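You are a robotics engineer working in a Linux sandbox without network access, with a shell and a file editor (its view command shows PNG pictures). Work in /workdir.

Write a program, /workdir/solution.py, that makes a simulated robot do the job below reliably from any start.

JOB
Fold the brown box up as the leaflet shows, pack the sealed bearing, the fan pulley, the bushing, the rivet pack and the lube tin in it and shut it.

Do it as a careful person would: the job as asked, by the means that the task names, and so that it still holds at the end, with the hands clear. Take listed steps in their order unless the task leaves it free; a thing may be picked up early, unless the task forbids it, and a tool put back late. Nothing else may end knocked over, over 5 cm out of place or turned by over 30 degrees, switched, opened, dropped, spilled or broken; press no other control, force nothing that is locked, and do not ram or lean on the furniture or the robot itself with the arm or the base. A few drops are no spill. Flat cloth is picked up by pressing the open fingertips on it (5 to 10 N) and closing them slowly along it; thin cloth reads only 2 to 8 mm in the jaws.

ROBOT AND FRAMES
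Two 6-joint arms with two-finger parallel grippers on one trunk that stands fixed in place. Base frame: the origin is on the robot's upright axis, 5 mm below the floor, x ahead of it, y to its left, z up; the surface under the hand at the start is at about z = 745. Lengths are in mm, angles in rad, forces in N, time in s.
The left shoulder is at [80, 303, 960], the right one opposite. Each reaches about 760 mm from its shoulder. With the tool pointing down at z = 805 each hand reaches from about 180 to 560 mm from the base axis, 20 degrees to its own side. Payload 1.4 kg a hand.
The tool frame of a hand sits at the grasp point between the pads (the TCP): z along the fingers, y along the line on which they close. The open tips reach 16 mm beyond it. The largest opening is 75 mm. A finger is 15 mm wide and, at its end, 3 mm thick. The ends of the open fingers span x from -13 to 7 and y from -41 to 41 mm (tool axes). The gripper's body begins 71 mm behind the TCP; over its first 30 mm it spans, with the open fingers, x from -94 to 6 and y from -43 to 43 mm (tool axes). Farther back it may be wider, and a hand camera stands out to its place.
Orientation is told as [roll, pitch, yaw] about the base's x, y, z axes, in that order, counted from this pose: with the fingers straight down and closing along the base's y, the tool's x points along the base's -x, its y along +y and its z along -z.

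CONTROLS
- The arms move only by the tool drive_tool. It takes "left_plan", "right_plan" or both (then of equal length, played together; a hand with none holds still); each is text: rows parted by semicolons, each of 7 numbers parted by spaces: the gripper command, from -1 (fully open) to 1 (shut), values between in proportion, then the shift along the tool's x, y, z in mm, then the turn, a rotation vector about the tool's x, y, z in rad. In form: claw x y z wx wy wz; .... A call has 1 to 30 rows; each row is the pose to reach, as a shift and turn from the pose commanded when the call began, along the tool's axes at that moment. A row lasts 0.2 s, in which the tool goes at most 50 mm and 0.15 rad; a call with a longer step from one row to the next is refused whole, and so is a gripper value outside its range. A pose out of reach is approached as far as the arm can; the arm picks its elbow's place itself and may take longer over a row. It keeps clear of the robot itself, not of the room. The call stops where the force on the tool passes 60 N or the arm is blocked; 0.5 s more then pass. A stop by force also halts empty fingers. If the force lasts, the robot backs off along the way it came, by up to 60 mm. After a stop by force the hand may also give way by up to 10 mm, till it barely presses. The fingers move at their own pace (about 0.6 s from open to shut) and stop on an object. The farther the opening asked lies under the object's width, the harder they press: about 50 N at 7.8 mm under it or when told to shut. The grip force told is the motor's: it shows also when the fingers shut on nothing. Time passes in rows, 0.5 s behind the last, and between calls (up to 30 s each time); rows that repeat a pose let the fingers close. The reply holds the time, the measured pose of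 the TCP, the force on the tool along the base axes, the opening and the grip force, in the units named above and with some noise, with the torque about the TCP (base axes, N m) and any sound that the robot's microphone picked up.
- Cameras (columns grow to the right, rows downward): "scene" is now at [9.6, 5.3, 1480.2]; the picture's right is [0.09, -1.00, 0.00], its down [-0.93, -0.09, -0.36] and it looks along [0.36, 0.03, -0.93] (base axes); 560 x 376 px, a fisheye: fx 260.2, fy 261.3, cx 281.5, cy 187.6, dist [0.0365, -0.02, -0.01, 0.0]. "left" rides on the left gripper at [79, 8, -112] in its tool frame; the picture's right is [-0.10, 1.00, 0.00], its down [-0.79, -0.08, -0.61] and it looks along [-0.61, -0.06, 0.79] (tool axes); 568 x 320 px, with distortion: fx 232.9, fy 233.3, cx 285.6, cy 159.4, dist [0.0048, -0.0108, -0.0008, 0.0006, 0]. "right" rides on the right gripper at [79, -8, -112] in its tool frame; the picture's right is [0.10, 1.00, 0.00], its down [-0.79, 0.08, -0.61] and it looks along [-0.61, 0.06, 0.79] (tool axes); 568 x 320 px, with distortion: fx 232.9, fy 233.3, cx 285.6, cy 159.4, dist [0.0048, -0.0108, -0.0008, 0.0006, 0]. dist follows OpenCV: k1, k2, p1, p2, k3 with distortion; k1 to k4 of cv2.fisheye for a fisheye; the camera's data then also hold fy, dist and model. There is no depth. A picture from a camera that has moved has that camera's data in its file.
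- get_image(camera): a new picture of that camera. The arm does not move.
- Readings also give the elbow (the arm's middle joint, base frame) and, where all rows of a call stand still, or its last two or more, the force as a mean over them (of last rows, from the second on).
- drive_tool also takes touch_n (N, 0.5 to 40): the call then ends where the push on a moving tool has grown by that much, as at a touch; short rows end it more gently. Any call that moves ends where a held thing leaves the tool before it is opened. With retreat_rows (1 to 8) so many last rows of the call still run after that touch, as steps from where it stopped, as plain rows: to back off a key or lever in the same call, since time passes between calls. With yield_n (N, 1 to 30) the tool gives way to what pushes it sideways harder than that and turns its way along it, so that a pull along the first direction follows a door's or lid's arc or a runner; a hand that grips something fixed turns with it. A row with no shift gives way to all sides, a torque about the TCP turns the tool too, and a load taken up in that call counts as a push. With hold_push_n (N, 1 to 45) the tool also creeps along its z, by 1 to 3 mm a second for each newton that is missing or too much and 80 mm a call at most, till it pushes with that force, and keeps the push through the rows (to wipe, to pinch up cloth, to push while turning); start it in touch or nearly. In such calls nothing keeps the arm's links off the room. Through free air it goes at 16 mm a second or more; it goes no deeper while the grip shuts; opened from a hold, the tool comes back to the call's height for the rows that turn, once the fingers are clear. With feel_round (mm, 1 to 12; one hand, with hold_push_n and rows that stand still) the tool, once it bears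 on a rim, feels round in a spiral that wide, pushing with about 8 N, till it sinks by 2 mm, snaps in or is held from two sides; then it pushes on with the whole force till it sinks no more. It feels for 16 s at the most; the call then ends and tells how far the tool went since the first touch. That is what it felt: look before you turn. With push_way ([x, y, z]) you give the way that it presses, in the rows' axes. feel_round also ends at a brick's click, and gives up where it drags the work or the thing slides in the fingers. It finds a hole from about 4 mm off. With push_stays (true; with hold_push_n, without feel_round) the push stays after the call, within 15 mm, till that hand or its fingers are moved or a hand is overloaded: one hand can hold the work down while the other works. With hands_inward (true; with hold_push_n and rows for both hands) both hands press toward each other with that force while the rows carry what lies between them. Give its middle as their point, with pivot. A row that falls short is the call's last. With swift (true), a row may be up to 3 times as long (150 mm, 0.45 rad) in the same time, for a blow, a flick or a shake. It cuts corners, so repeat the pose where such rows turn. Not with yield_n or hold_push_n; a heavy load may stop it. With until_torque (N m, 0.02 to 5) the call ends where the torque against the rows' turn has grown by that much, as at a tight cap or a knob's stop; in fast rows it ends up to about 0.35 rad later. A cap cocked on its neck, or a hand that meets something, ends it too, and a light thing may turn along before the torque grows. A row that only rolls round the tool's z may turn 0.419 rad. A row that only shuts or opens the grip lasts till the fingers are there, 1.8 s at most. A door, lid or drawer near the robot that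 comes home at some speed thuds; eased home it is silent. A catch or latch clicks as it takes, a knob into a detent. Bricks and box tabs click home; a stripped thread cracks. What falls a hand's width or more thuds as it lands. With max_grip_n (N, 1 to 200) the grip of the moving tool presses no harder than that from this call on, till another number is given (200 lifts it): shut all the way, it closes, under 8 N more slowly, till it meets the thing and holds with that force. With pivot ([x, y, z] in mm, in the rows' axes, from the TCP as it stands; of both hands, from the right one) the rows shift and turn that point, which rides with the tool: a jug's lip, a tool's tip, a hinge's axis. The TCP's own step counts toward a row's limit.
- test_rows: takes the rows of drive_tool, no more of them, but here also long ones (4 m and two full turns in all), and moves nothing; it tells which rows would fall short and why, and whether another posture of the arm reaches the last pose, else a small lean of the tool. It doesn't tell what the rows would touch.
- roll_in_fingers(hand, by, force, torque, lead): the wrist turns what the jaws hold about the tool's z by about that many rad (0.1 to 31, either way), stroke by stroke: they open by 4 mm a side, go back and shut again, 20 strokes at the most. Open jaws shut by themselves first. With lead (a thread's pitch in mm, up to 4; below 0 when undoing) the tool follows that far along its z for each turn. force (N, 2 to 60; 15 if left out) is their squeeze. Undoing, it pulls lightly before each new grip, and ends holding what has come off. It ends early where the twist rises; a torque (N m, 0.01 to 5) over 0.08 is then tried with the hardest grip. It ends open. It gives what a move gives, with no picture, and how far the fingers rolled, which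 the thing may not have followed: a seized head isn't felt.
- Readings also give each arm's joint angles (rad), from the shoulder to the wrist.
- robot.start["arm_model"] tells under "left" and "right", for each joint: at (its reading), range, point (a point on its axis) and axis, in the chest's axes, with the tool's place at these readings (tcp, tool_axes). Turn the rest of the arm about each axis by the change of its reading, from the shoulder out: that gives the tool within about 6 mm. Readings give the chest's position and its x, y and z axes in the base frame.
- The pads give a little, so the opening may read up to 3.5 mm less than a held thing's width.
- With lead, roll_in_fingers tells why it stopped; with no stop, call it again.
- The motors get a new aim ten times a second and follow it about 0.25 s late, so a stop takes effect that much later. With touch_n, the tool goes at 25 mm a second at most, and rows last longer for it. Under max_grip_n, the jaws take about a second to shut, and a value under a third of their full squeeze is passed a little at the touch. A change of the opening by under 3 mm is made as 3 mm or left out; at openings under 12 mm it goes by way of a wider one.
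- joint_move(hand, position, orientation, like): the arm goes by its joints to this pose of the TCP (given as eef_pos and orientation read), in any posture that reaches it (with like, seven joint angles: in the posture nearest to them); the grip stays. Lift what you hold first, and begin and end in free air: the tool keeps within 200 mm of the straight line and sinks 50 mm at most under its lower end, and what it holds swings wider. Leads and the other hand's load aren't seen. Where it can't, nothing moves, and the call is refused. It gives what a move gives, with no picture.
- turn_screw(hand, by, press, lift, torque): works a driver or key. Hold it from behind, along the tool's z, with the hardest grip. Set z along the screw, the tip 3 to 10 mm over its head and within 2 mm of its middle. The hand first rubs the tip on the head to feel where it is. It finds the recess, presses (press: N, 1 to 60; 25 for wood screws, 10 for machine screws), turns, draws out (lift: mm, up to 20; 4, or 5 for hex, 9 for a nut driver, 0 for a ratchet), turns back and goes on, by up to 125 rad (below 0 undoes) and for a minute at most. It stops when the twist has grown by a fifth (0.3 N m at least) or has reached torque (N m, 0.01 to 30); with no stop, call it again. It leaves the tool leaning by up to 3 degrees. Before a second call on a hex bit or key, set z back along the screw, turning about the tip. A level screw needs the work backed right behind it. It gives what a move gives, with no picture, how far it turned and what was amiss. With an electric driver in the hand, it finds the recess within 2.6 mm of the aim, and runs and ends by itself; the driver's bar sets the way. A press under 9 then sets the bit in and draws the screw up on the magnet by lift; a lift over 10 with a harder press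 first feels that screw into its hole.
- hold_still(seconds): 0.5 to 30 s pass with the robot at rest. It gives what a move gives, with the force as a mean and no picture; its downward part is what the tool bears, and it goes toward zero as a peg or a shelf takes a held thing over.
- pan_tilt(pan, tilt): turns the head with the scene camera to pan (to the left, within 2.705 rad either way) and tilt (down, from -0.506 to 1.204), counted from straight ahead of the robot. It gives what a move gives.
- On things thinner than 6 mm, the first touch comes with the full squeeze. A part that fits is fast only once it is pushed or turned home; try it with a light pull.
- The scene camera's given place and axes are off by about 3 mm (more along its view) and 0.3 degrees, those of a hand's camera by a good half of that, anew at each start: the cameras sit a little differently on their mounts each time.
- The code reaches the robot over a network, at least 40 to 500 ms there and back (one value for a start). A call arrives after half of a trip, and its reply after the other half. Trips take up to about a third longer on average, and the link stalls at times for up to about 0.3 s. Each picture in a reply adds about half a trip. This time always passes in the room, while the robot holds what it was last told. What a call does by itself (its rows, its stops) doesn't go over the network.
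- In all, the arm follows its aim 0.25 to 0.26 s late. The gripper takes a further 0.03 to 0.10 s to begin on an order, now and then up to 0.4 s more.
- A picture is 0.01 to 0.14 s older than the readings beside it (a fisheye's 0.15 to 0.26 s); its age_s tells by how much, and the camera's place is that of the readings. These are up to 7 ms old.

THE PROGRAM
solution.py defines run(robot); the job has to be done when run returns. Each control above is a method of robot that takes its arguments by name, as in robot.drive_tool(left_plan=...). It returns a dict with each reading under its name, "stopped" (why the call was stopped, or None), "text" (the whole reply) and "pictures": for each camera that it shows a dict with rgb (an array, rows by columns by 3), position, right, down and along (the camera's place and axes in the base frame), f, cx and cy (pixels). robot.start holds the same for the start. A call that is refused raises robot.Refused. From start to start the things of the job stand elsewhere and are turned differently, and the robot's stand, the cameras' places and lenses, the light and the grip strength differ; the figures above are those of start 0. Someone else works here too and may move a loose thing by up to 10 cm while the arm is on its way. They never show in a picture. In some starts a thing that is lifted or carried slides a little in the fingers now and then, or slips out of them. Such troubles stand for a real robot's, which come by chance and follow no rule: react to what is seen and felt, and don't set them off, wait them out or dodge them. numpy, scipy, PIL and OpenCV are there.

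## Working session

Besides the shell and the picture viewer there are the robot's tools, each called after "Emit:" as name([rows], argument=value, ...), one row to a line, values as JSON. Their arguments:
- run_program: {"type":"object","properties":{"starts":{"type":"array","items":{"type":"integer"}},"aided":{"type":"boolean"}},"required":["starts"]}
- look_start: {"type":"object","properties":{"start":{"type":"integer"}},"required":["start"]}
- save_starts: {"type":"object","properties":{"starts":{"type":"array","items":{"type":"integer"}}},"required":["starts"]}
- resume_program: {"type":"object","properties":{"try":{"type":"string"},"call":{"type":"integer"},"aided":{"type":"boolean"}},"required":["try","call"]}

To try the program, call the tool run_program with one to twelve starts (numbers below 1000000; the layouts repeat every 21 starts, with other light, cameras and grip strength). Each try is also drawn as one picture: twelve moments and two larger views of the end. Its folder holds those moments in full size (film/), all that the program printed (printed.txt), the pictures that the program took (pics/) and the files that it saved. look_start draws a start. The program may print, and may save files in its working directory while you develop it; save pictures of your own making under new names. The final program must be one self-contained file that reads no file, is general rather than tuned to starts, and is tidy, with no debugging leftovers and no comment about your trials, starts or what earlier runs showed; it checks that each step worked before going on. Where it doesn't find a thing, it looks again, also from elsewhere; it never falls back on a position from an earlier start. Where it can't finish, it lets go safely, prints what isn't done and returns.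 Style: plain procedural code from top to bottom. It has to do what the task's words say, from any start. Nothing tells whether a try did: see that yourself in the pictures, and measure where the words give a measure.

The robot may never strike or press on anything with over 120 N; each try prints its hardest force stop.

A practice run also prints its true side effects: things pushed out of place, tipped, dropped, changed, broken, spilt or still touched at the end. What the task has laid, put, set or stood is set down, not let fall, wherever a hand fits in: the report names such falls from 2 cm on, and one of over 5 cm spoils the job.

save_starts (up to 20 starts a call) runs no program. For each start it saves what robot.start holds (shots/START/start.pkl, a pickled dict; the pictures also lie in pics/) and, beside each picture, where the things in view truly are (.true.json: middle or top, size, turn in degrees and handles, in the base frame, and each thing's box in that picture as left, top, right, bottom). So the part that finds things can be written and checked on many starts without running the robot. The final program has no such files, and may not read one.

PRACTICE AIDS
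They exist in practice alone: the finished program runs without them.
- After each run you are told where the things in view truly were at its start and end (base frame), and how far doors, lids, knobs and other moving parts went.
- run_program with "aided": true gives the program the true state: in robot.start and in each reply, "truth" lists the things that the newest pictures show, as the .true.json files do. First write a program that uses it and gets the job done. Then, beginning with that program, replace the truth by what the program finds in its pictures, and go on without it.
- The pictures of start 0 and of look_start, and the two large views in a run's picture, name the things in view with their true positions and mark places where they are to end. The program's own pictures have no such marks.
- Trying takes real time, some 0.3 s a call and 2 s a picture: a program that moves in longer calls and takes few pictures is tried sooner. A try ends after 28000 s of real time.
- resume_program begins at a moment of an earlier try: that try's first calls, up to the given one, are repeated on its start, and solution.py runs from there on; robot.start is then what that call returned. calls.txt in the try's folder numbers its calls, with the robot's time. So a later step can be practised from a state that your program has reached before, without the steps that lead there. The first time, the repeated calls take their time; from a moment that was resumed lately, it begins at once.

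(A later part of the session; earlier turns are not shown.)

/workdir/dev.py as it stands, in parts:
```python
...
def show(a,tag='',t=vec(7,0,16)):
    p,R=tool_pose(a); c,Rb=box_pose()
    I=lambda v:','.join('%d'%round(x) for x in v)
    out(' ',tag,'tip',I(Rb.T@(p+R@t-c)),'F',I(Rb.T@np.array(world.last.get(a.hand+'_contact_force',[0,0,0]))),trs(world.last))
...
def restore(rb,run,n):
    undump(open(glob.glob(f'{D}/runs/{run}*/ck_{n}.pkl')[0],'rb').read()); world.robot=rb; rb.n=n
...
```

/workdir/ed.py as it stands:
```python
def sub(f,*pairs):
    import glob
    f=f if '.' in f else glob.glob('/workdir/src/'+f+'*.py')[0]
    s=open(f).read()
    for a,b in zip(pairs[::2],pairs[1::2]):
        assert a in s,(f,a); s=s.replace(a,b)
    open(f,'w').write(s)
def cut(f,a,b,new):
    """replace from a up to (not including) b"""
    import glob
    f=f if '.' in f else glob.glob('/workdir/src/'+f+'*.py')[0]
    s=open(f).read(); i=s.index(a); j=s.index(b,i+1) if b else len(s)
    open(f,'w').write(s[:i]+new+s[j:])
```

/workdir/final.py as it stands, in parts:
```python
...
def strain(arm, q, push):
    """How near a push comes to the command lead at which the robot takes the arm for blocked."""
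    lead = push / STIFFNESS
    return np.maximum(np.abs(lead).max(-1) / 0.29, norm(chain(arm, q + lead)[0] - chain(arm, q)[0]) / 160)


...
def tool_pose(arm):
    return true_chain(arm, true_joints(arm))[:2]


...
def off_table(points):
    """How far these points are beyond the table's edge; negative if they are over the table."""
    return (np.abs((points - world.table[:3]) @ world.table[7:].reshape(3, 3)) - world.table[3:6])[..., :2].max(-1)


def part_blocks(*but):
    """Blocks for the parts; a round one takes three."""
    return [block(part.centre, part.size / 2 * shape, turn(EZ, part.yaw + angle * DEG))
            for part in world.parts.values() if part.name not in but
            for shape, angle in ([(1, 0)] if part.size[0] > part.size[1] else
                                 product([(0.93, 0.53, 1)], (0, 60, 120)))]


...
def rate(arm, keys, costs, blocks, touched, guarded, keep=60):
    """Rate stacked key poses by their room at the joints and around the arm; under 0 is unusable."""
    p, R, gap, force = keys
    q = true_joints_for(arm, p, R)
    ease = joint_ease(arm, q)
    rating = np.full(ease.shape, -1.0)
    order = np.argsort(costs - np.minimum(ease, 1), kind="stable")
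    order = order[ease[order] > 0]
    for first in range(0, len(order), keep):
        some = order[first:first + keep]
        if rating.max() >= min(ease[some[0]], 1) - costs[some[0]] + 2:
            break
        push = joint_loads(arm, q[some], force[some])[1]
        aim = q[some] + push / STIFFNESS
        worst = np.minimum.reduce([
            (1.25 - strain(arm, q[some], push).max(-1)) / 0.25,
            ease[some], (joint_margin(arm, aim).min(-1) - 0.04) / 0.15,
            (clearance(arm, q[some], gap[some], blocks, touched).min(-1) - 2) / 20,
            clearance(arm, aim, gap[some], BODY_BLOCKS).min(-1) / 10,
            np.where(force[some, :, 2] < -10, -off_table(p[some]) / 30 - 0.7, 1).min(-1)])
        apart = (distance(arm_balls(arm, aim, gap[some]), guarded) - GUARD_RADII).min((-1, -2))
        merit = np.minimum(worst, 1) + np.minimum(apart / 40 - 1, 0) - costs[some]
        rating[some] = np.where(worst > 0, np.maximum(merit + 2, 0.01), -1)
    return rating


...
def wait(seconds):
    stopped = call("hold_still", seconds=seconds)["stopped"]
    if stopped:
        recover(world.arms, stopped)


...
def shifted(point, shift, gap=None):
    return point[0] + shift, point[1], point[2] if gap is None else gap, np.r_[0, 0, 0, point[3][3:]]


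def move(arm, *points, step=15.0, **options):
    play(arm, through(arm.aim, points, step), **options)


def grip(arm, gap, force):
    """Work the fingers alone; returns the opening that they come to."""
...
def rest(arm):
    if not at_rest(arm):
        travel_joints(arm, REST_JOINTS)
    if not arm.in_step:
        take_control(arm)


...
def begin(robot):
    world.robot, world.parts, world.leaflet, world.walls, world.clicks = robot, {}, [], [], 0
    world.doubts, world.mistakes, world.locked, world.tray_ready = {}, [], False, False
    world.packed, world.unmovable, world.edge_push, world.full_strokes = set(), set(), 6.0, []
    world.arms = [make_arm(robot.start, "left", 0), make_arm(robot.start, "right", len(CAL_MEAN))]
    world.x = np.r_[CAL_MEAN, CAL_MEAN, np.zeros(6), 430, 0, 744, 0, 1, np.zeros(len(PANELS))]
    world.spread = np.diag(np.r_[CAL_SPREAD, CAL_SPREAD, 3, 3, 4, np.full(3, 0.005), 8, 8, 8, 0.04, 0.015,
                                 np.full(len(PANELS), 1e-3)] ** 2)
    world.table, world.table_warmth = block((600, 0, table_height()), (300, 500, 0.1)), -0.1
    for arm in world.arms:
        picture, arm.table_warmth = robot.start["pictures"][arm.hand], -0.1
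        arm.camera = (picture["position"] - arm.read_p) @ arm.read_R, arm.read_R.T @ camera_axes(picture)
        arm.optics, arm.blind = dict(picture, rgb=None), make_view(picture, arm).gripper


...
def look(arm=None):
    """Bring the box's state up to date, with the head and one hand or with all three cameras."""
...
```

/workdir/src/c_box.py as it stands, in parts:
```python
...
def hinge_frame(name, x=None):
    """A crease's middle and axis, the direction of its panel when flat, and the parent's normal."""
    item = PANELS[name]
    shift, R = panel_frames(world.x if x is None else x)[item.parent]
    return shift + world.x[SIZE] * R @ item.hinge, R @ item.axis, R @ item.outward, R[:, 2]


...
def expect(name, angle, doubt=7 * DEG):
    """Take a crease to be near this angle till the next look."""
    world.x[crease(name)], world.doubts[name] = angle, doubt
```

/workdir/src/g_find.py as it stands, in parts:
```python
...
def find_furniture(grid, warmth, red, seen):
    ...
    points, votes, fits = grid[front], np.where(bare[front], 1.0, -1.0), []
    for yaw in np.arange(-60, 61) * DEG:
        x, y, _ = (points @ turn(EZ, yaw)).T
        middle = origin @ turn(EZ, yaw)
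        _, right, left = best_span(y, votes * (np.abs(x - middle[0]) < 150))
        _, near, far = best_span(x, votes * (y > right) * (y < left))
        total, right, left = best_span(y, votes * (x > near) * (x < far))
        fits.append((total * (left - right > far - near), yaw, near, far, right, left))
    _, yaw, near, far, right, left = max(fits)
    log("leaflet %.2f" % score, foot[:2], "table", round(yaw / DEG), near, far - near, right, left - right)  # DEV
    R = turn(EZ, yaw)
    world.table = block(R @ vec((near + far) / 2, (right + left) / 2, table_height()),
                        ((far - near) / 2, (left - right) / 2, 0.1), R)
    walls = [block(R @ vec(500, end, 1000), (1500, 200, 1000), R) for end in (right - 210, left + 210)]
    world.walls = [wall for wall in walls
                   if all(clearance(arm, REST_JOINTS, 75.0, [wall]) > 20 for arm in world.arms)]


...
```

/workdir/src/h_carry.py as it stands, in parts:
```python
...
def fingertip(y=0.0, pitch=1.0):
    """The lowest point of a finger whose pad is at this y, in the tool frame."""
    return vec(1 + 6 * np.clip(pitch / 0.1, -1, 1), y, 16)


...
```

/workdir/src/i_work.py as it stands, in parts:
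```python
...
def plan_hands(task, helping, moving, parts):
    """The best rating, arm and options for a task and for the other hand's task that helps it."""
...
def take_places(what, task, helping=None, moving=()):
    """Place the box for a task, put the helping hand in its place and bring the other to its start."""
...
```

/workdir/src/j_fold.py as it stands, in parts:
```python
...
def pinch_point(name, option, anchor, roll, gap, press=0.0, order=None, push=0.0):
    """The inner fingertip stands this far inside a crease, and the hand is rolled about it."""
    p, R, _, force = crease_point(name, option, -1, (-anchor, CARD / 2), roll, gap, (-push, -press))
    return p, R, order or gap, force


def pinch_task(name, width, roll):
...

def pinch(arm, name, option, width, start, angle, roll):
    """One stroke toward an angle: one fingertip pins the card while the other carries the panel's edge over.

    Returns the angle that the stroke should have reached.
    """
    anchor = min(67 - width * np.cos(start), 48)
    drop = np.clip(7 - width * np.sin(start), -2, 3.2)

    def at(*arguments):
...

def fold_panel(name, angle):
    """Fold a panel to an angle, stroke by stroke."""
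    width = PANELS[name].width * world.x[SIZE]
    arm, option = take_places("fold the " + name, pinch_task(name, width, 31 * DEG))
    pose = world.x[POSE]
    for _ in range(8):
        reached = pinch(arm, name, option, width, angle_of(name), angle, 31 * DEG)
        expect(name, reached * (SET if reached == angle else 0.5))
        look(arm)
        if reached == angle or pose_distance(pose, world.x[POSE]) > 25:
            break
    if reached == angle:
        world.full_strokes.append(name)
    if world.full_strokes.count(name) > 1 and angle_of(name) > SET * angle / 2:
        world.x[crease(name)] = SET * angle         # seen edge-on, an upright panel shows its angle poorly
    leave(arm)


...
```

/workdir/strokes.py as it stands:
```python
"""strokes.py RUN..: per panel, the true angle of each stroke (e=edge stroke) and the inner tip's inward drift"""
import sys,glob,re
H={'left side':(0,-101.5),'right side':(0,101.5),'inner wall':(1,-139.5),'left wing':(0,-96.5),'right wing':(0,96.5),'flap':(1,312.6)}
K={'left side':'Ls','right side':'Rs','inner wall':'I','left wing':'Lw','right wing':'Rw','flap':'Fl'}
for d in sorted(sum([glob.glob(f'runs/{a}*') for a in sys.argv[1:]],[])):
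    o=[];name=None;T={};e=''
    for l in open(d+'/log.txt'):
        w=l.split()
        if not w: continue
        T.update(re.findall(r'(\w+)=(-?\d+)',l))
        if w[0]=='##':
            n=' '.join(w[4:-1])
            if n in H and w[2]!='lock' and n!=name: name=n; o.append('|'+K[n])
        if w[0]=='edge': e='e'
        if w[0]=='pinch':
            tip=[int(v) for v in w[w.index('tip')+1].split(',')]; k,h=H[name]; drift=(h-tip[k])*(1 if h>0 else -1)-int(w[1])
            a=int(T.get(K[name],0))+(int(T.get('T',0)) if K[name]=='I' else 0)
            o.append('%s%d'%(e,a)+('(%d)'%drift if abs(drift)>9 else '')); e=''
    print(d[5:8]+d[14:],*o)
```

```bash
cd /workdir && cat relook.py; sed -n 39,49p dev.py; OMP_NUM_THREADS=1 python relook.py 069_start44:677 069_start44:402
```

```text
"""relook.py RUN:CALL ...: redo the look that ended at this call, and draw it"""
import dev,sys,rec
from dev import *
class B: n=0
ims=[]
for a in sys.argv[1:]:
    run,n=a.split(':'); n=int(n); L={x[3]['n']:x for x in rec.load(glob.glob('runs/'+run+'*')[0])[1:]}
    k=n
    while L[k][1]['camera']!='scene': k-=1
    undump(L[k][3]['world']); world.robot=B; V=[]; FRESH.clear()
    for i in range(k,n+1):
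        c=L[i][1]['camera']; note_truth(L[i][2]); V.append(add_evidence(make_view(L[i][2]['pictures'][c],{a.hand:a for a in world.arms}.get(c))))
    x0=world.x.copy(); dev._est.clear(); print(a,x0[POSE],end=''); compare(fit_box(V))
    for v in V[:2]:
        im=cv2.resize(v.picture['rgb'][...,::-1],None,fx=v.zoom,fy=v.zoom); vo=np.uint8(np.dstack([128+100*v.votes]*3))
        for x,c in((x0,(255,255,0)),(world.x,(0,0,255))):
            cs,_=cv2.findContours(silhouette(v,card_points(x,SLAB_POINTS,SLAB_PANEL)),cv2.RETR_LIST,cv2.CHAIN_APPROX_NONE); cv2.drawContours(im,cs,-1,c,1); cv2.drawContours(vo,cs,-1,c,1)
        for i in(im,vo): ims.append(cv2.resize(i[::-1,::-1] if v.arm else i[200:520,280:848],(426,240),interpolation=cv2.INTER_AREA))
sheet(ims,4)
def overlay(view,k=2):
    im=cv2.resize(view.picture['rgb'][...,::-1],None,fx=k,fy=k,interpolation=cv2.INTER_CUBIC)
    cs,_=cv2.findContours(cv2.resize(np.uint8(view.hidden>0),None,fx=k,fy=k),cv2.RETR_LIST,cv2.CHAIN_APPROX_NONE); cv2.drawContours(im,cs,-1,(255,0,255),1)
    e=getattr(view,'edges',None) or visible_edges(view,world.x,camera_pose(view,world.x)); off=getattr(view,'offset',np.zeros(len(e.panel)))
    for p,o,b in zip(e.pixels,off,e.beyond):
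        cv2.circle(im,tuple(np.int32(((p+.5)*k-.5)*16)),12,(0,255,0) if abs(o)<1.2 else (0,0,255) if np.isfinite(o) else (255,255,0) if b>=0 else (0,255,255),-1,cv2.LINE_AA,4)
    return im[::-1,::-1].copy() if view.arm else im
def sheet(ims,n=2,f='v/a.png'):
    h=max(i.shape[0] for i in ims); w=max(i.shape[1] for i in ims); ims=[np.pad(i,((0,h-i.shape[0]),(0,w-i.shape[1]),(0,0))) for i in ims]
    while len(ims)%n: ims.append(ims[0]*0)
    cv2.imwrite(f,np.vstack([np.hstack(ims[i:i+n]) for i in range(0,len(ims),n)]))
069_start44:677 [ 407.8 -131.2   -0. ]L0 0.72 Ls89 Rs89 Lfe90 Rfe90 Lbe91 Rbe90 F88 T82 I98 Lw-7(0) Rw6(0) @408,-131,0 err7,-1,1,1
069_start44:402 [ 410.6 -116.5   -0. ]L0 0.73 Ls78 Rs74(78) Lfe81 Rfe84 Lbe93(90) Rbe91 T0(11) I29(0) @408,-131,-2 err4,-15,1,0
```

View /workdir/v/a.png

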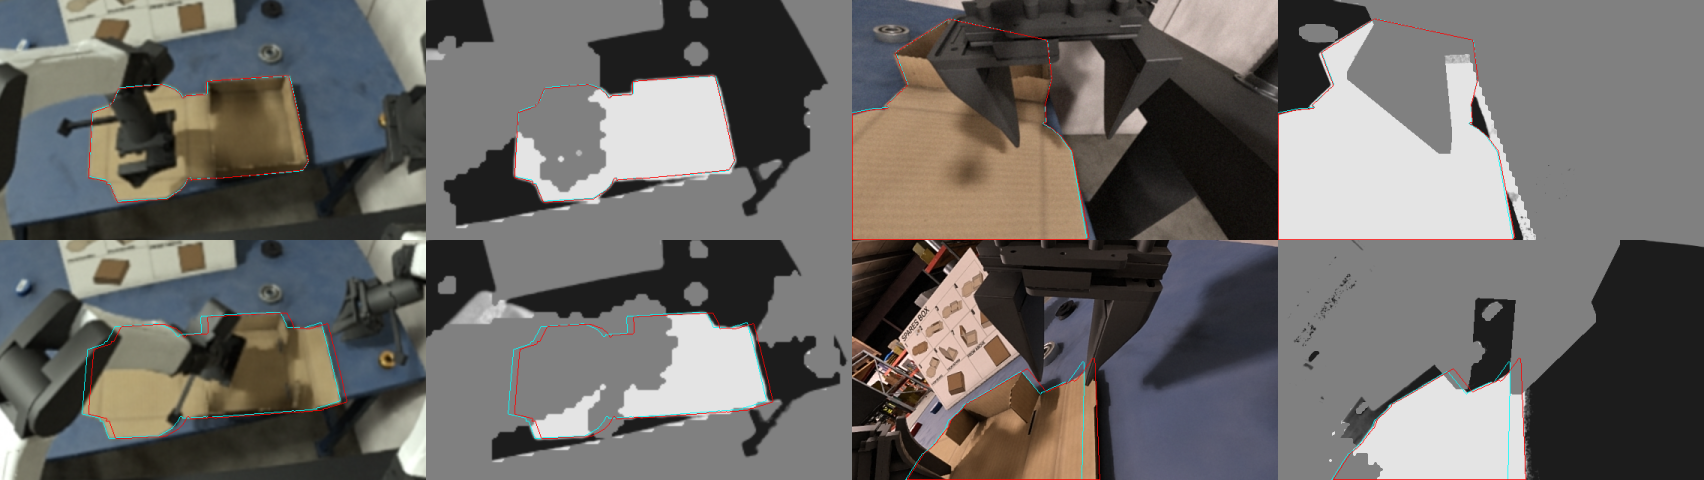

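```bash
cd /workdir
cat > t1.py <<'E'
from ed import *
cut('j_fold','def pinch(arm','def fold_panel','''def pinch(arm, name, option, width, start, angle, roll, flat):
    """One stroke toward an angle: one fingertip pins the card while the other carries the panel's edge over.

    Returns the angle that the stroke should have reached, or 0 if the edge got away.
    """
    anchor = min(67 - width * np.cos(start), 48)
    drop = 3.2 if flat else np.clip(7 - width * np.sin(start), -2, 3.2)

    def at(*arguments):
        return pinch_point(name, option, anchor, *arguments)

    def tilt_now():
        return option[1] * tool_pose(arm)[1][2, 1]

    rolls = np.linspace(0, roll, 8)[1:]
    slants = np.arcsin(np.minimum(np.sin(start) + anchor / width * np.sin(rolls), 0.995))
    gaps = anchor * np.cos(rolls) + width * np.cos(slants)
    least = anchor * np.cos(roll) + max(width * np.cos(angle - roll), 2) + 1
    move(arm, shifted(at(0, 75), 45 * EZ), shifted(at(-drop / 75, 75), 8 * EZ), step=10, free=True)
    move(arm, *[at(-drop / 75, 75, press) for press in (0, 4, PINCH_PRESS)], step=3)
    if flat and tilt_now() > -2 / 75:
        move(arm, at(-4.6 / 75, 75, PINCH_PRESS))
    first = min(grip(arm, 45, 9), gaps[0])
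    if flat:
        # Only friction lifts a flat edge: the jaws go on closing, so that they squeeze as hard as the inner tip holds.
        rolls = np.r_[np.linspace(tilt_now(), 12 * DEG, 6), np.linspace(12 * DEG, roll, 6)[1:]]
        gaps = first - width - anchor + anchor * np.cos(rolls) + np.sqrt(width ** 2 - (anchor * np.sin(rolls)) ** 2)
        orders = gaps - np.interp(rolls / DEG, (-2, 12, 30), (3, 9, 11))
        points = [at(*state, PINCH_PRESS + world.edge_push, order, world.edge_push) for *state, order in zip(rolls, gaps, orders)]
        move(arm, *points[:6], max_grip_n=30)
        show(arm, "edge %.0f %s" % (world.edge_push, vec(first, arm.read_gap, arm.read_grip)), fingertip(-option[1] * arm.read_gap / 2, option[2]))  # DEV
        move(arm, *points[6:], hold=2)
    else:
        move(arm, *[at(now, gap, PINCH_PRESS, max(gap - 14, least), world.edge_push / 3)
                    for now, gap in zip(rolls, gaps)], step=8, hold=2, max_grip_n=11)
    reached = min(roll + slants[-1], angle) * (arm.read_grip > 2)
    slid = (at(roll, arm.read_gap)[0] - tool_pose(arm)[0]) @ hinge_frame(name)[2]
    world.edge_push = np.clip(world.edge_push + (-2 if slid > 15 else 4.5 * (flat and not reached)), -2, 11)
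    if reached and anchor > 37 and angle > roll + np.pi / 2:
        gap = (anchor * np.sin(angle) + CARD / 2 * (1 + np.cos(angle))) / np.sin(angle - roll)
        move(arm, at(roll, gap, PINCH_PRESS, gap - 2), step=3, hold=2, max_grip_n=25)
        reached = angle
    if reached == angle:
        wait(8)
    show(arm, "pinch %.0f %s want %.0f" % (anchor, vec(first, arm.read_gap, arm.read_grip, slid), reached / DEG), fingertip(-option[1] * arm.read_gap / 2, option[2]))  # DEV
    move(arm, at(roll - 3 * DEG, 75, 20), at(roll - 11 * DEG, 75, 3), shifted(at(15 * DEG, 75), 6 * EZ), step=5)
    move(arm, shifted(at(15 * DEG, 75), 55 * EZ), free=True)
    return reached


''')
sub('f_see','set(), set(), 6.0, []','set(), set(), 2.0, []')
sub('d_room','-off_table(p[some]) / 30 - 0.7','-off_table(p[some]) / 30 - 1.2')
sub('g_find','''    _, yaw, near, far, right, left = max(fits)
''','''    _, yaw, near, far, right, left = max(fits)
    near += 12                                  # the head also sees the face of the near edge
''')
E
python t1.py
cp exp.py exp_full.py
cat > exp.py <<'E'
import dev,os
from dev import *
def resume(rb,n=None):
    s=os.getcwd().split('start')[-1].split('_')[0]; d=sorted(glob.glob(f'{D}/runs/069_start{s}/ck_*'),key=lambda f:int(f.split('ck_')[1][:-4]))
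    restore(rb,f'069_start{s}',n or int(d[0].split('ck_')[1][:-4]))
def run(rb):
    resume(rb); world.edge_push=2.; dev.LOGF=None
    dev.place_box=lambda *a,**k:0
    for name,w,roll in (('left side',48,31),('right side',48,31),('wall top',53,42),('left wing',39,31),('right wing',39,31),('flap',40,31)):
        task=pinch_task(name,w,roll*DEG)
        if plan_hands(task,None,(),part_blocks())[0]<2.1: continue
        arm,option=take_places(name,task)
        for k in range(3):
            r=pinch(arm,name,option,w,0,140*DEG,roll*DEG,True)
            expect(name,.4*r); look(arm)
            if r or world.edge_push==11 and k: break
        rest(arm)
E
```

```text
(no output)
```

Emit:
resume_program(try="069_start46", call=51, aided=true)

```text
start 46: the program ran to its end; ended at 289 s after 79 calls; force stops 0; side effects: none; picture: runs/070_start46/film.png
truly, at the start (base frame, mm): brown box middle [460.0, -89.0, 745.0], turned 140.0 degrees; sealed bearing middle [485.0, -550.0, 752.0], turned -163.0 degrees; brown box inside top [459.0, -90.0, 746.0], turned 140.0 degrees; fan pulley middle [478.0, -659.0, 755.0], turned 87.0 degrees; bushing middle [379.0, -568.0, 752.0], turned 168.0 degrees; rivet pack middle [430.0, 173.0, 754.0], turned -62.0 degrees; lube tin middle [714.0, 34.0, 753.0], turned 6.0 degrees; brown box right side middle [364.0, -8.0, 745.0], turned to 0.0 degrees (shut 90.0, open 0.0); brown box right back ear middle [290.0, -97.0, 745.0], turned to 0.0 degrees (shut 90.0, open 0.0); brown box right front ear middle [439.0, 82.0, 745.0], turned to -0.0 degrees (shut 90.0, open 0.0); brown box right lid wing middle [225.0, -191.0, 745.0], turned to 0.0 degrees (shut 90.0, open 0.0); brown box back wall middle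 [386.0, -178.0, 745.0], turned to -0.0 degrees (shut 90.0, open 0.0); brown box front wall middle [535.0, 0.0, 745.0], turned to -0.0 degrees (shut 90.0, open 0.0); brown box wall top middle [552.0, 21.0, 745.0], turned to -0.0 degrees (shut 90.0, open 0.0); brown box lid middle [316.0, -263.0, 745.0], turned to -0.0 degrees (shut 90.0, open 0.0); brown box inner wall middle [569.0, 42.0, 745.0], turned to -0.0 degrees (shut 90.0, open 0.0)
truly, at the end (base frame, mm): brown box middle [448.0, -101.0, 745.0], turned 139.0 degrees; sealed bearing middle [485.0, -550.0, 752.0], turned -163.0 degrees; brown box inside top [447.0, -102.0, 746.0], turned 139.0 degrees; fan pulley middle [478.0, -659.0, 755.0], turned 87.0 degrees; bushing middle [379.0, -568.0, 752.0], turned 168.0 degrees; rivet pack middle [430.0, 173.0, 754.0], turned -62.0 degrees; lube tin middle [714.0, 34.0, 753.0], turned 6.0 degrees; brown box lid flap middle [232.0, -353.0, 745.0], turned to 0.1 degrees (shut 90.0, open 0.0); brown box right lid wing middle [211.0, -200.0, 745.0], turned to -0.0 degrees (shut 90.0, open 0.0); brown box lid middle [301.0, -273.0, 745.0], turned to 0.0 degrees (shut 90.0, open 0.0); brown box left lid wing middle [386.0, -350.0, 751.0], turned to 18.1 degrees (shut 90.0, open 0.0); brown box right back ear middle [278.0, -108.0, 752.0], turned to 0.0 degrees (shut 90.0, open 0.0); brown box back wall middle [372.0, -189.0, 745.0], turned to -0.0 degrees (shut 90.0, open 0.0); brown box left back ear middle [468.0, -270.0, 745.0], turned to 0.0 degrees (shut 90.0, open 0.0); brown box right front ear middle [430.0, 69.0, 752.0], turned to 0.0 degrees (shut 90.0, open 0.0); brown box right side middle [353.0, -20.0, 752.0], turned to 16.8 degrees (shut 90.0, open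 0.0)
truly, parts that move: brown box right side turns from 90 (shut) to 0 (open) degrees: 0 at the start, 0 to 42.2 on the way, 16.8 at the end; brown box right back ear turns from 90 (shut) to 0 (open) degrees: 0 at the start, 0 to 0 on the way, 0 at the end; brown box right front ear turns from 90 (shut) to 0 (open) degrees: -0 at the start, -0 to -0 on the way, 0 at the end; brown box right lid wing turns from 90 (shut) to 0 (open) degrees: 0 at the start, 0 to 0 on the way, -0 at the end; brown box back wall turns from 90 (shut) to 0 (open) degrees: -0 at the start, -0.1 to -0 on the way, -0 at the end; brown box front wall turns from 90 (shut) to 0 (open) degrees: -0 at the start, -0.1 to 0.1 on the way, -0.1 at the end; brown box wall top turns from 90 (shut) to 0 (open) degrees: -0 at the start, -0 to 13.7 on the way, 2.1 at the end; brown box lid turns from 90 (shut) to 0 (open) degrees: -0 at the start, -0 to 0.1 on the way, 0 at the end
plan left side r [25.0,-1.0,0.3] [] 0.44
L54 0.92 @468,-85,140 err8,4,2,0
 edge 2 [66.9 56.9 0. ] tip -86,32,0 F -3,-1,31 box=(461,-89,745,140,0)
 pinch 19 [66.9 52.6 0. -4.5] want 0 tip -87,32,4 F -2,-1,25 
 edge 6 [66.9 56.9 0. ] tip -85,32,0 F -6,-2,30 
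 pinch 19 [66.9 52.6 0. -2.7] want 0 tip -86,31,5 F -3,-1,25 
plan right side r [0.0,1.0,0.2] [] 0.99
 edge 11 [64.7 58.9 15.6] tip 86,2,-1 F 12,1,42 Rs=22
 pinch 19 [64.7 51.5 5. -8.4] want 43 tip 92,-1,2 F 10,0,26 Rs=42
L85 0.88 Rs12(17)
plan wall top l [-25.0,1.0,0.3] [] 0.62
 edge 11 [64.7 57.7 10.2] tip 25,-131,1 F -3,-7,26 I=9 Rs=17 T=9
 pinch 14 [64.7 48. 0.1 -11.1] want 0 tip 24,-137,2 F -1,-6,19 T=2
L98 0.84 I0(9) @463,-90,141
 edge 11 [61.6 54.2 8.4] tip 23,-130,1 F -2,-8,27 I=20 T=8 box=(455,-96,745,141,0)
 pinch 14 [61.6 45.6 6.5 -3.3] want 52 tip 22,-128,2 F 1,-6,19 I=45 T=14 box=(448,-102,745,140,0)
L107 0.84 T12(2) I0(19) @455,-98,140
plan left wing r [0.0,-1.0,0.0] [] 0.88
 edge 11 [66.9 62. 21.1] tip -68,236,3 F -12,-3,44 Lw=24
 pinch 28 [66.9 47.6 0. -2.4] want 0 tip -71,238,3 F -7,-2,27 Lw=10
L120 0.86 Lw-1(10)
 edge 11 [66.9 58.1 12.2] tip -70,238,3 F -11,-2,44 Lw=25
 pinch 28 [66.9 49.5 0.1 -4.1] want 0 tip -73,239,3 F -10,1,23 Lw=18
L129 0.86 Lw14(18) @451,-99,140 err3,2,2,1
```

```bash
cd /workdir && cat > t1.py <<'E'
from ed import *
sub('j_fold','(-2, 12, 30), (3, 9, 11)','(-2, 3, 12, 30), (6, 9.5, 13, 16)',
'''        move(arm, *points[:6], max_grip_n=30)
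''','''        move(arm, points[0], *points[:6], max_grip_n=30)
        lifted = arm.read_grip > 4
''','''    reached = min(roll + slants[-1], angle) * (arm.read_grip > 2)
''','''    reached = min(roll + slants[-1], angle) if arm.read_grip > 2 else 28 * DEG * (flat and lifted)
''')
sub('d_room','''(1.25 - strain(arm, q[some], push).max(-1)) / 0.25,''','''np.interp(strain(arm, q[some], push).max(-1), (1, 1.22, 1.55, 2), (1, 0.12, 0, -1)),''')
E
python t1.py
```

```text
(no output)
```

Emit:
resume_program(try="069_start44", call=49, aided=true)

```text
start 44: the program ran to its end; ended at 308 s after 83 calls; force stops 0; side effects: none; picture: runs/071_start44/film.png
truly, at the start (base frame, mm): brown box middle [445.0, 58.0, 748.0], turned 33.0 degrees; sealed bearing middle [600.0, -205.0, 755.0], turned -58.0 degrees; brown box inside top [444.0, 59.0, 749.0], turned 33.0 degrees; fan pulley middle [757.0, -239.0, 757.0], turned -114.0 degrees; bushing middle [387.0, -320.0, 755.0], turned 138.0 degrees; rivet pack middle [629.0, 542.0, 757.0], turned -161.0 degrees; lube tin middle [702.0, 433.0, 757.0], turned 161.0 degrees; brown box lid flap middle [264.0, 336.0, 748.0], turned to 0.0 degrees (shut 90.0, open 0.0); brown box right lid wing middle [417.0, 313.0, 748.0], turned to 0.0 degrees (shut 90.0, open 0.0); brown box lid middle [322.0, 248.0, 748.0], turned to -0.0 degrees (shut 90.0, open 0.0); brown box left lid wing middle [223.0, 187.0, 748.0], turned to 0.0 degrees (shut 90.0, open 0.0); brown box left front ear middle [404.0, -109.0, 748.0], turned to -0.0 degrees (shut 90.0, open 0.0); brown box right back ear middle [488.0, 223.0, 748.0], turned to 0.0 degrees (shut 90.0, open 0.0); brown box back wall middle [382.0,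 155.0, 748.0], turned to -0.0 degrees (shut 90.0, open 0.0)
truly, at the end (base frame, mm): brown box middle [443.0, 57.0, 748.0], turned 33.0 degrees; sealed bearing middle [600.0, -205.0, 755.0], turned -58.0 degrees; brown box inside top [442.0, 58.0, 749.0], turned 33.0 degrees; fan pulley middle [757.0, -239.0, 757.0], turned -114.0 degrees; bushing middle [387.0, -320.0, 755.0], turned 138.0 degrees; rivet pack middle [629.0, 542.0, 757.0], turned -161.0 degrees; lube tin middle [702.0, 433.0, 757.0], turned 161.0 degrees; brown box lid flap middle [264.0, 336.0, 750.0], turned to 7.3 degrees (shut 90.0, open 0.0); brown box left lid wing middle [222.0, 187.0, 748.0], turned to 0.0 degrees (shut 90.0, open 0.0); brown box lid middle [321.0, 247.0, 748.0], turned to 0.0 degrees (shut 90.0, open 0.0); brown box right lid wing middle [416.0, 313.0, 748.0], turned to 0.4 degrees (shut 90.0, open 0.0); brown box left back ear middle [276.0, 86.0, 753.0], turned to 0.0 degrees (shut 90.0, open 0.0); brown box back wall middle [381.0, 154.0, 748.0], turned to -0.0 degrees (shut 90.0, open 0.0); brown box left front ear middle [402.0, -109.0, 753.0], turned to 0.0 degrees (shut 90.0, open 0.0); brown box right back ear middle [486.0, 222.0, 748.0], turned to 0.0 degrees (shut 90.0, open 0.0); brown box left side middle [338.0, -11.0, 753.0], turned to 13.2 degrees (shut 90.0, open 0.0)
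truly, parts that move: brown box lid flap turns from 90 (shut) to 0 (open) degrees: 0 at the start, 0 to 23.9 on the way, 7.3 at the end; brown box right lid wing turns from 90 (shut) to 0 (open) degrees: 0 at the start, 0 to 0.4 on the way, 0.4 at the end; brown box lid turns from 90 (shut) to 0 (open) degrees: -0 at the start, -0 to 0.1 on the way, 0 at the end; brown box left lid wing turns from 90 (shut) to 0 (open) degrees: 0 at the start, 0 to 0 on the way, 0 at the end; brown box left front ear turns from 90 (shut) to 0 (open) degrees: -0 at the start, -0 to -0 on the way, 0 at the end; brown box right back ear turns from 90 (shut) to 0 (open) degrees: 0 at the start, 0 to 0 on the way, 0 at the end; brown box back wall turns from 90 (shut) to 0 (open) degrees: -0 at the start, -0.1 to -0 on the way, -0 at the end; brown box left back ear turns from 90 (shut) to 0 (open) degrees: 0 at the start, 0 to 0 on the way, 0 at the end
plan left side l [0.0,-1.0,0.2] [] 0.99
L52 0.90 @454,56,34 err9,-2,1,1
 edge 2 [63.8 52.6 12.4] tip -96,4,-4 F -5,1,31 Ls=18 box=(445,57,748,33,0)
 pinch 19 [63.8 45.1 6.5 -20.2] want 43 tip -104,1,0 F -6,0,31 Ls=36
L61 0.89 Ls11
plan right side l [-25.0,1.0,0.3] [] 0.54
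 edge 2 [64. 49.4 0.1] tip 94,29,-4 F 4,-2,28 Ls=13
 pinch 19 [64. 45. 0.1 -12.5] want 0 tip 95,28,1 F 5,-2,23 
 edge 6 [66.9 52.6 0.1] tip 90,28,-3 F 7,-1,27 
 pinch 19 [66.9 48.1 0. -8.9] want 0 tip 91,27,1 F 6,-2,22 
plan wall top r [0.0,-1.0,0.3] [] 0.93
 edge 11 [64.6 53.9 12.5] tip -2,-133,-3 F 3,-9,28 I=9 T=9
 pinch 14 [64.6 46. 11. -14.5] want 52 tip 0,-140,2 F 0,-8,18 I=39
L96 0.88 T16(0) I0(15)
plan right wing l [0.0,1.0,0.2] [] 0.99
 edge 11 [66.9 50.9 0.1] tip 71,240,-2 F 10,-1,34 box=(442,59,748,33,0)
 pinch 28 [66.9 41.9 0. -5. ] want 0 tip 73,239,1 F 8,-2,19 
 edge 11 [66.9 51.1 0. ] tip 69,238,-2 F 9,0,33 
 pinch 28 [66.9 42.1 0.1 -3.3] want 0 tip 71,238,1 F 7,-1,22 
plan flap l [25.0,1.0,0.0] [] 0.39
L122 0.87 @447,58,32
 edge 11 [66.9 55.9 12.1] tip 30,295,1 F -1,10,30 Fl=24
 pinch 27 [66.9 43.2 0.1 -11.4] want 28 tip 31,297,2 F -1,8,16 Fl=7
L131 0.86 Fl12(7) err4,-1,1,-1
```

Emit:
resume_program(try="069_start42", call=54, aided=true)

```text
start 42: the program ran to its end; ended at 248 s after 75 calls; force stops 0; side effects: none; picture: runs/072_start42/film.png
truly, at the start (base frame, mm): brown box middle [442.0, -243.0, 746.0], turned 20.0 degrees; sealed bearing middle [250.0, -423.0, 753.0], turned 36.0 degrees; brown box inside top [441.0, -242.0, 748.0], turned 20.0 degrees; fan pulley middle [346.0, -598.0, 755.0], turned -125.0 degrees; bushing middle [340.0, -443.0, 753.0], turned 142.0 degrees; rivet pack middle [586.0, 59.0, 754.0], turned 164.0 degrees; lube tin middle [520.0, 286.0, 755.0], turned 0.0 degrees; brown box left side middle [324.0, -286.0, 746.0], turned to 0.0 degrees (shut 90.0, open 0.0); brown box left front ear middle [364.0, -396.0, 746.0], turned to -0.0 degrees (shut 90.0, open 0.0); brown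 box left back ear middle [285.0, -177.0, 746.0], turned to 0.0 degrees (shut 90.0, open 0.0); brown box front wall middle [481.0, -352.0, 746.0], turned to -0.0 degrees (shut 90.0, open 0.0); brown box wall top middle [490.0, -378.0, 746.0], turned to -0.0 degrees (shut 90.0, open 0.0); brown box back wall middle [403.0, -134.0, 746.0], turned to -0.0 degrees (shut 90.0, open 0.0); brown box inner wall middle [500.0, -403.0, 746.0], turned to 0.0 degrees (shut 90.0, open 0.0); brown box lid flap middle [329.0, 69.0, 746.0], turned to 0.0 degrees (shut 90.0, open 0.0); brown box left lid wing middle [255.0, -67.0, 746.0], turned to 0.0 degrees (shut 90.0, open 0.0)
truly, at the end (base frame, mm): brown box middle [445.0, -227.0, 746.0], turned 24.0 degrees; sealed bearing middle [250.0, -423.0, 753.0], turned 36.0 degrees; brown box inside top [445.0, -225.0, 748.0], turned 24.0 degrees; fan pulley middle [346.0, -598.0, 755.0], turned -125.0 degrees; bushing middle [339.0, -444.0, 753.0], turned 141.0 degrees; rivet pack middle [586.0, 59.0, 754.0], turned 164.0 degrees; lube tin middle [520.0, 286.0, 755.0], turned 0.0 degrees; brown box left side middle [331.0, -277.0, 751.0], turned to 12.2 degrees (shut 90.0, open 0.0); brown box left back ear middle [285.0, -172.0, 751.0], turned to 0.0 degrees (shut 90.0, open 0.0); brown box left front ear middle [379.0, -385.0, 751.0], turned to -0.0 degrees (shut 90.0, open 0.0); brown box left lid wing middle [247.0, -64.0, 746.0], turned to 0.2 degrees (shut 90.0, open 0.0); brown box lid flap middle [311.0, 77.0, 746.0], turned to 0.2 degrees (shut 90.0, open 0.0); brown box back wall middle [398.0, -121.0, 746.0], turned to 0.0 degrees (shut 90.0, open 0.0); brown box front wall middle [492.0, -332.0, 746.0], turned to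 -0.0 degrees (shut 90.0, open 0.0); brown box wall top middle [504.0, -357.0, 746.0], turned to 0.1 degrees (shut 90.0, open 0.0); brown box inner wall middle [514.0, -381.0, 751.0], turned to 12.1 degrees (shut 90.0, open 0.0)
truly, parts that move: brown box left side turns from 90 (shut) to 0 (open) degrees: 0 at the start, 0 to 36 on the way, 12.2 at the end; brown box left front ear turns from 90 (shut) to 0 (open) degrees: -0 at the start, -0 to -0 on the way, -0 at the end; brown box left back ear turns from 90 (shut) to 0 (open) degrees: 0 at the start, 0 to 0 on the way, 0 at the end; brown box front wall turns from 90 (shut) to 0 (open) degrees: -0 at the start, -0.1 to 0.6 on the way, -0 at the end; brown box wall top turns from 90 (shut) to 0 (open) degrees: -0 at the start, -0 to 12.1 on the way, 0.1 at the end; brown box back wall turns from 90 (shut) to 0 (open) degrees: -0 at the start, -0.1 to -0 on the way, 0 at the end; brown box inner wall turns from 90 (shut) to 0 (open) degrees: 0 at the start, 0 to 34.2 on the way, 12.1 at the end; brown box lid flap turns from 90 (shut) to 0 (open) degrees: 0 at the start, 0 to 6.4 on the way, 0.2 at the end
plan left side r [-25.0,-1.0,0.5] [] 0.57
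L57 0.94 @445,-245,20 err3,-2,1,0
 edge 2 [60.2 50.4 19.3] tip -104,-21,-2 F -2,-1,30 Ls=19 box=(436,-245,746,20,0)
 pinch 19 [60.2 43.2 20.3 -23.2] want 43 tip -107,-21,3 F -5,0,21 Ls=36 box=(439,-244,746,20,0)
L67 0.94 Ls16(12) @452,-239,21
plan right side r [0.0,1.0,0.2] [] 0.37
 edge 2 [66.2 54.2 5.4] tip 93,0,-4 F 4,0,31 Ls=12 Rs=18 box=(451,-237,746,22,0)
 pinch 19 [66.2 46.3 0. -9.3] want 28 tip 92,0,0 F 3,0,20 Rs=7 box=(442,-239,746,21,0)
L80 0.94 Rs10(7) @441,-239,21
plan wall top r [0.0,-1.0,0.2] [] 0.99
 edge 2 [66.2 56.4 19.9] tip -1,-133,-3 F 0,-3,30 I=10 T=9 box=(440,-242,746,21,0)
 pinch 14 [66.2 46.6 1.5 -3.3] want 28 tip 1,-128,1 F 0,-2,26 I=34 T=12 box=(436,-228,746,20,0)
L93 0.94 T13(0) I0(12) @436,-228,20
plan right wing l [0.0,1.0,0.2] [] 0.99
 edge 2 [66.9 56.2 19.2] tip 79,243,-3 F 4,-1,30 Rw=23
 pinch 28 [66.9 42.5 0. -12.8] want 28 tip 82,243,-1 F 4,-2,28 Rw=7
POOR 0.69
L106 0.86 Ls10 Rbe-4(0) Lid-4(0) Lw5(0) Rw10(7) @431,-229,21 err0,2,1,-1
plan flap r [25.0,1.0,0.2] [] 0.48
 edge 2 [65.8 50.9 0. ] tip 24,289,-5 F 1,5,34 box=(430,-227,746,22,0)
 pinch 27 [65.8 41.8 0. -3.8] want 0 tip 22,289,-4 F 1,3,31 
L119 0.87 Fl5(0)
 edge 6 [66.9 65.5 29.1] tip 16,246,-5 F 1,8,36 Fl=6 box=(446,-266,746,23,0)
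 pinch 27 [66.9 43.4 0.2 35.4] want 28 tip 16,247,-4 F 0,0,34 Fl=0
L128 0.88 Fl9(0) @444,-226,22
```

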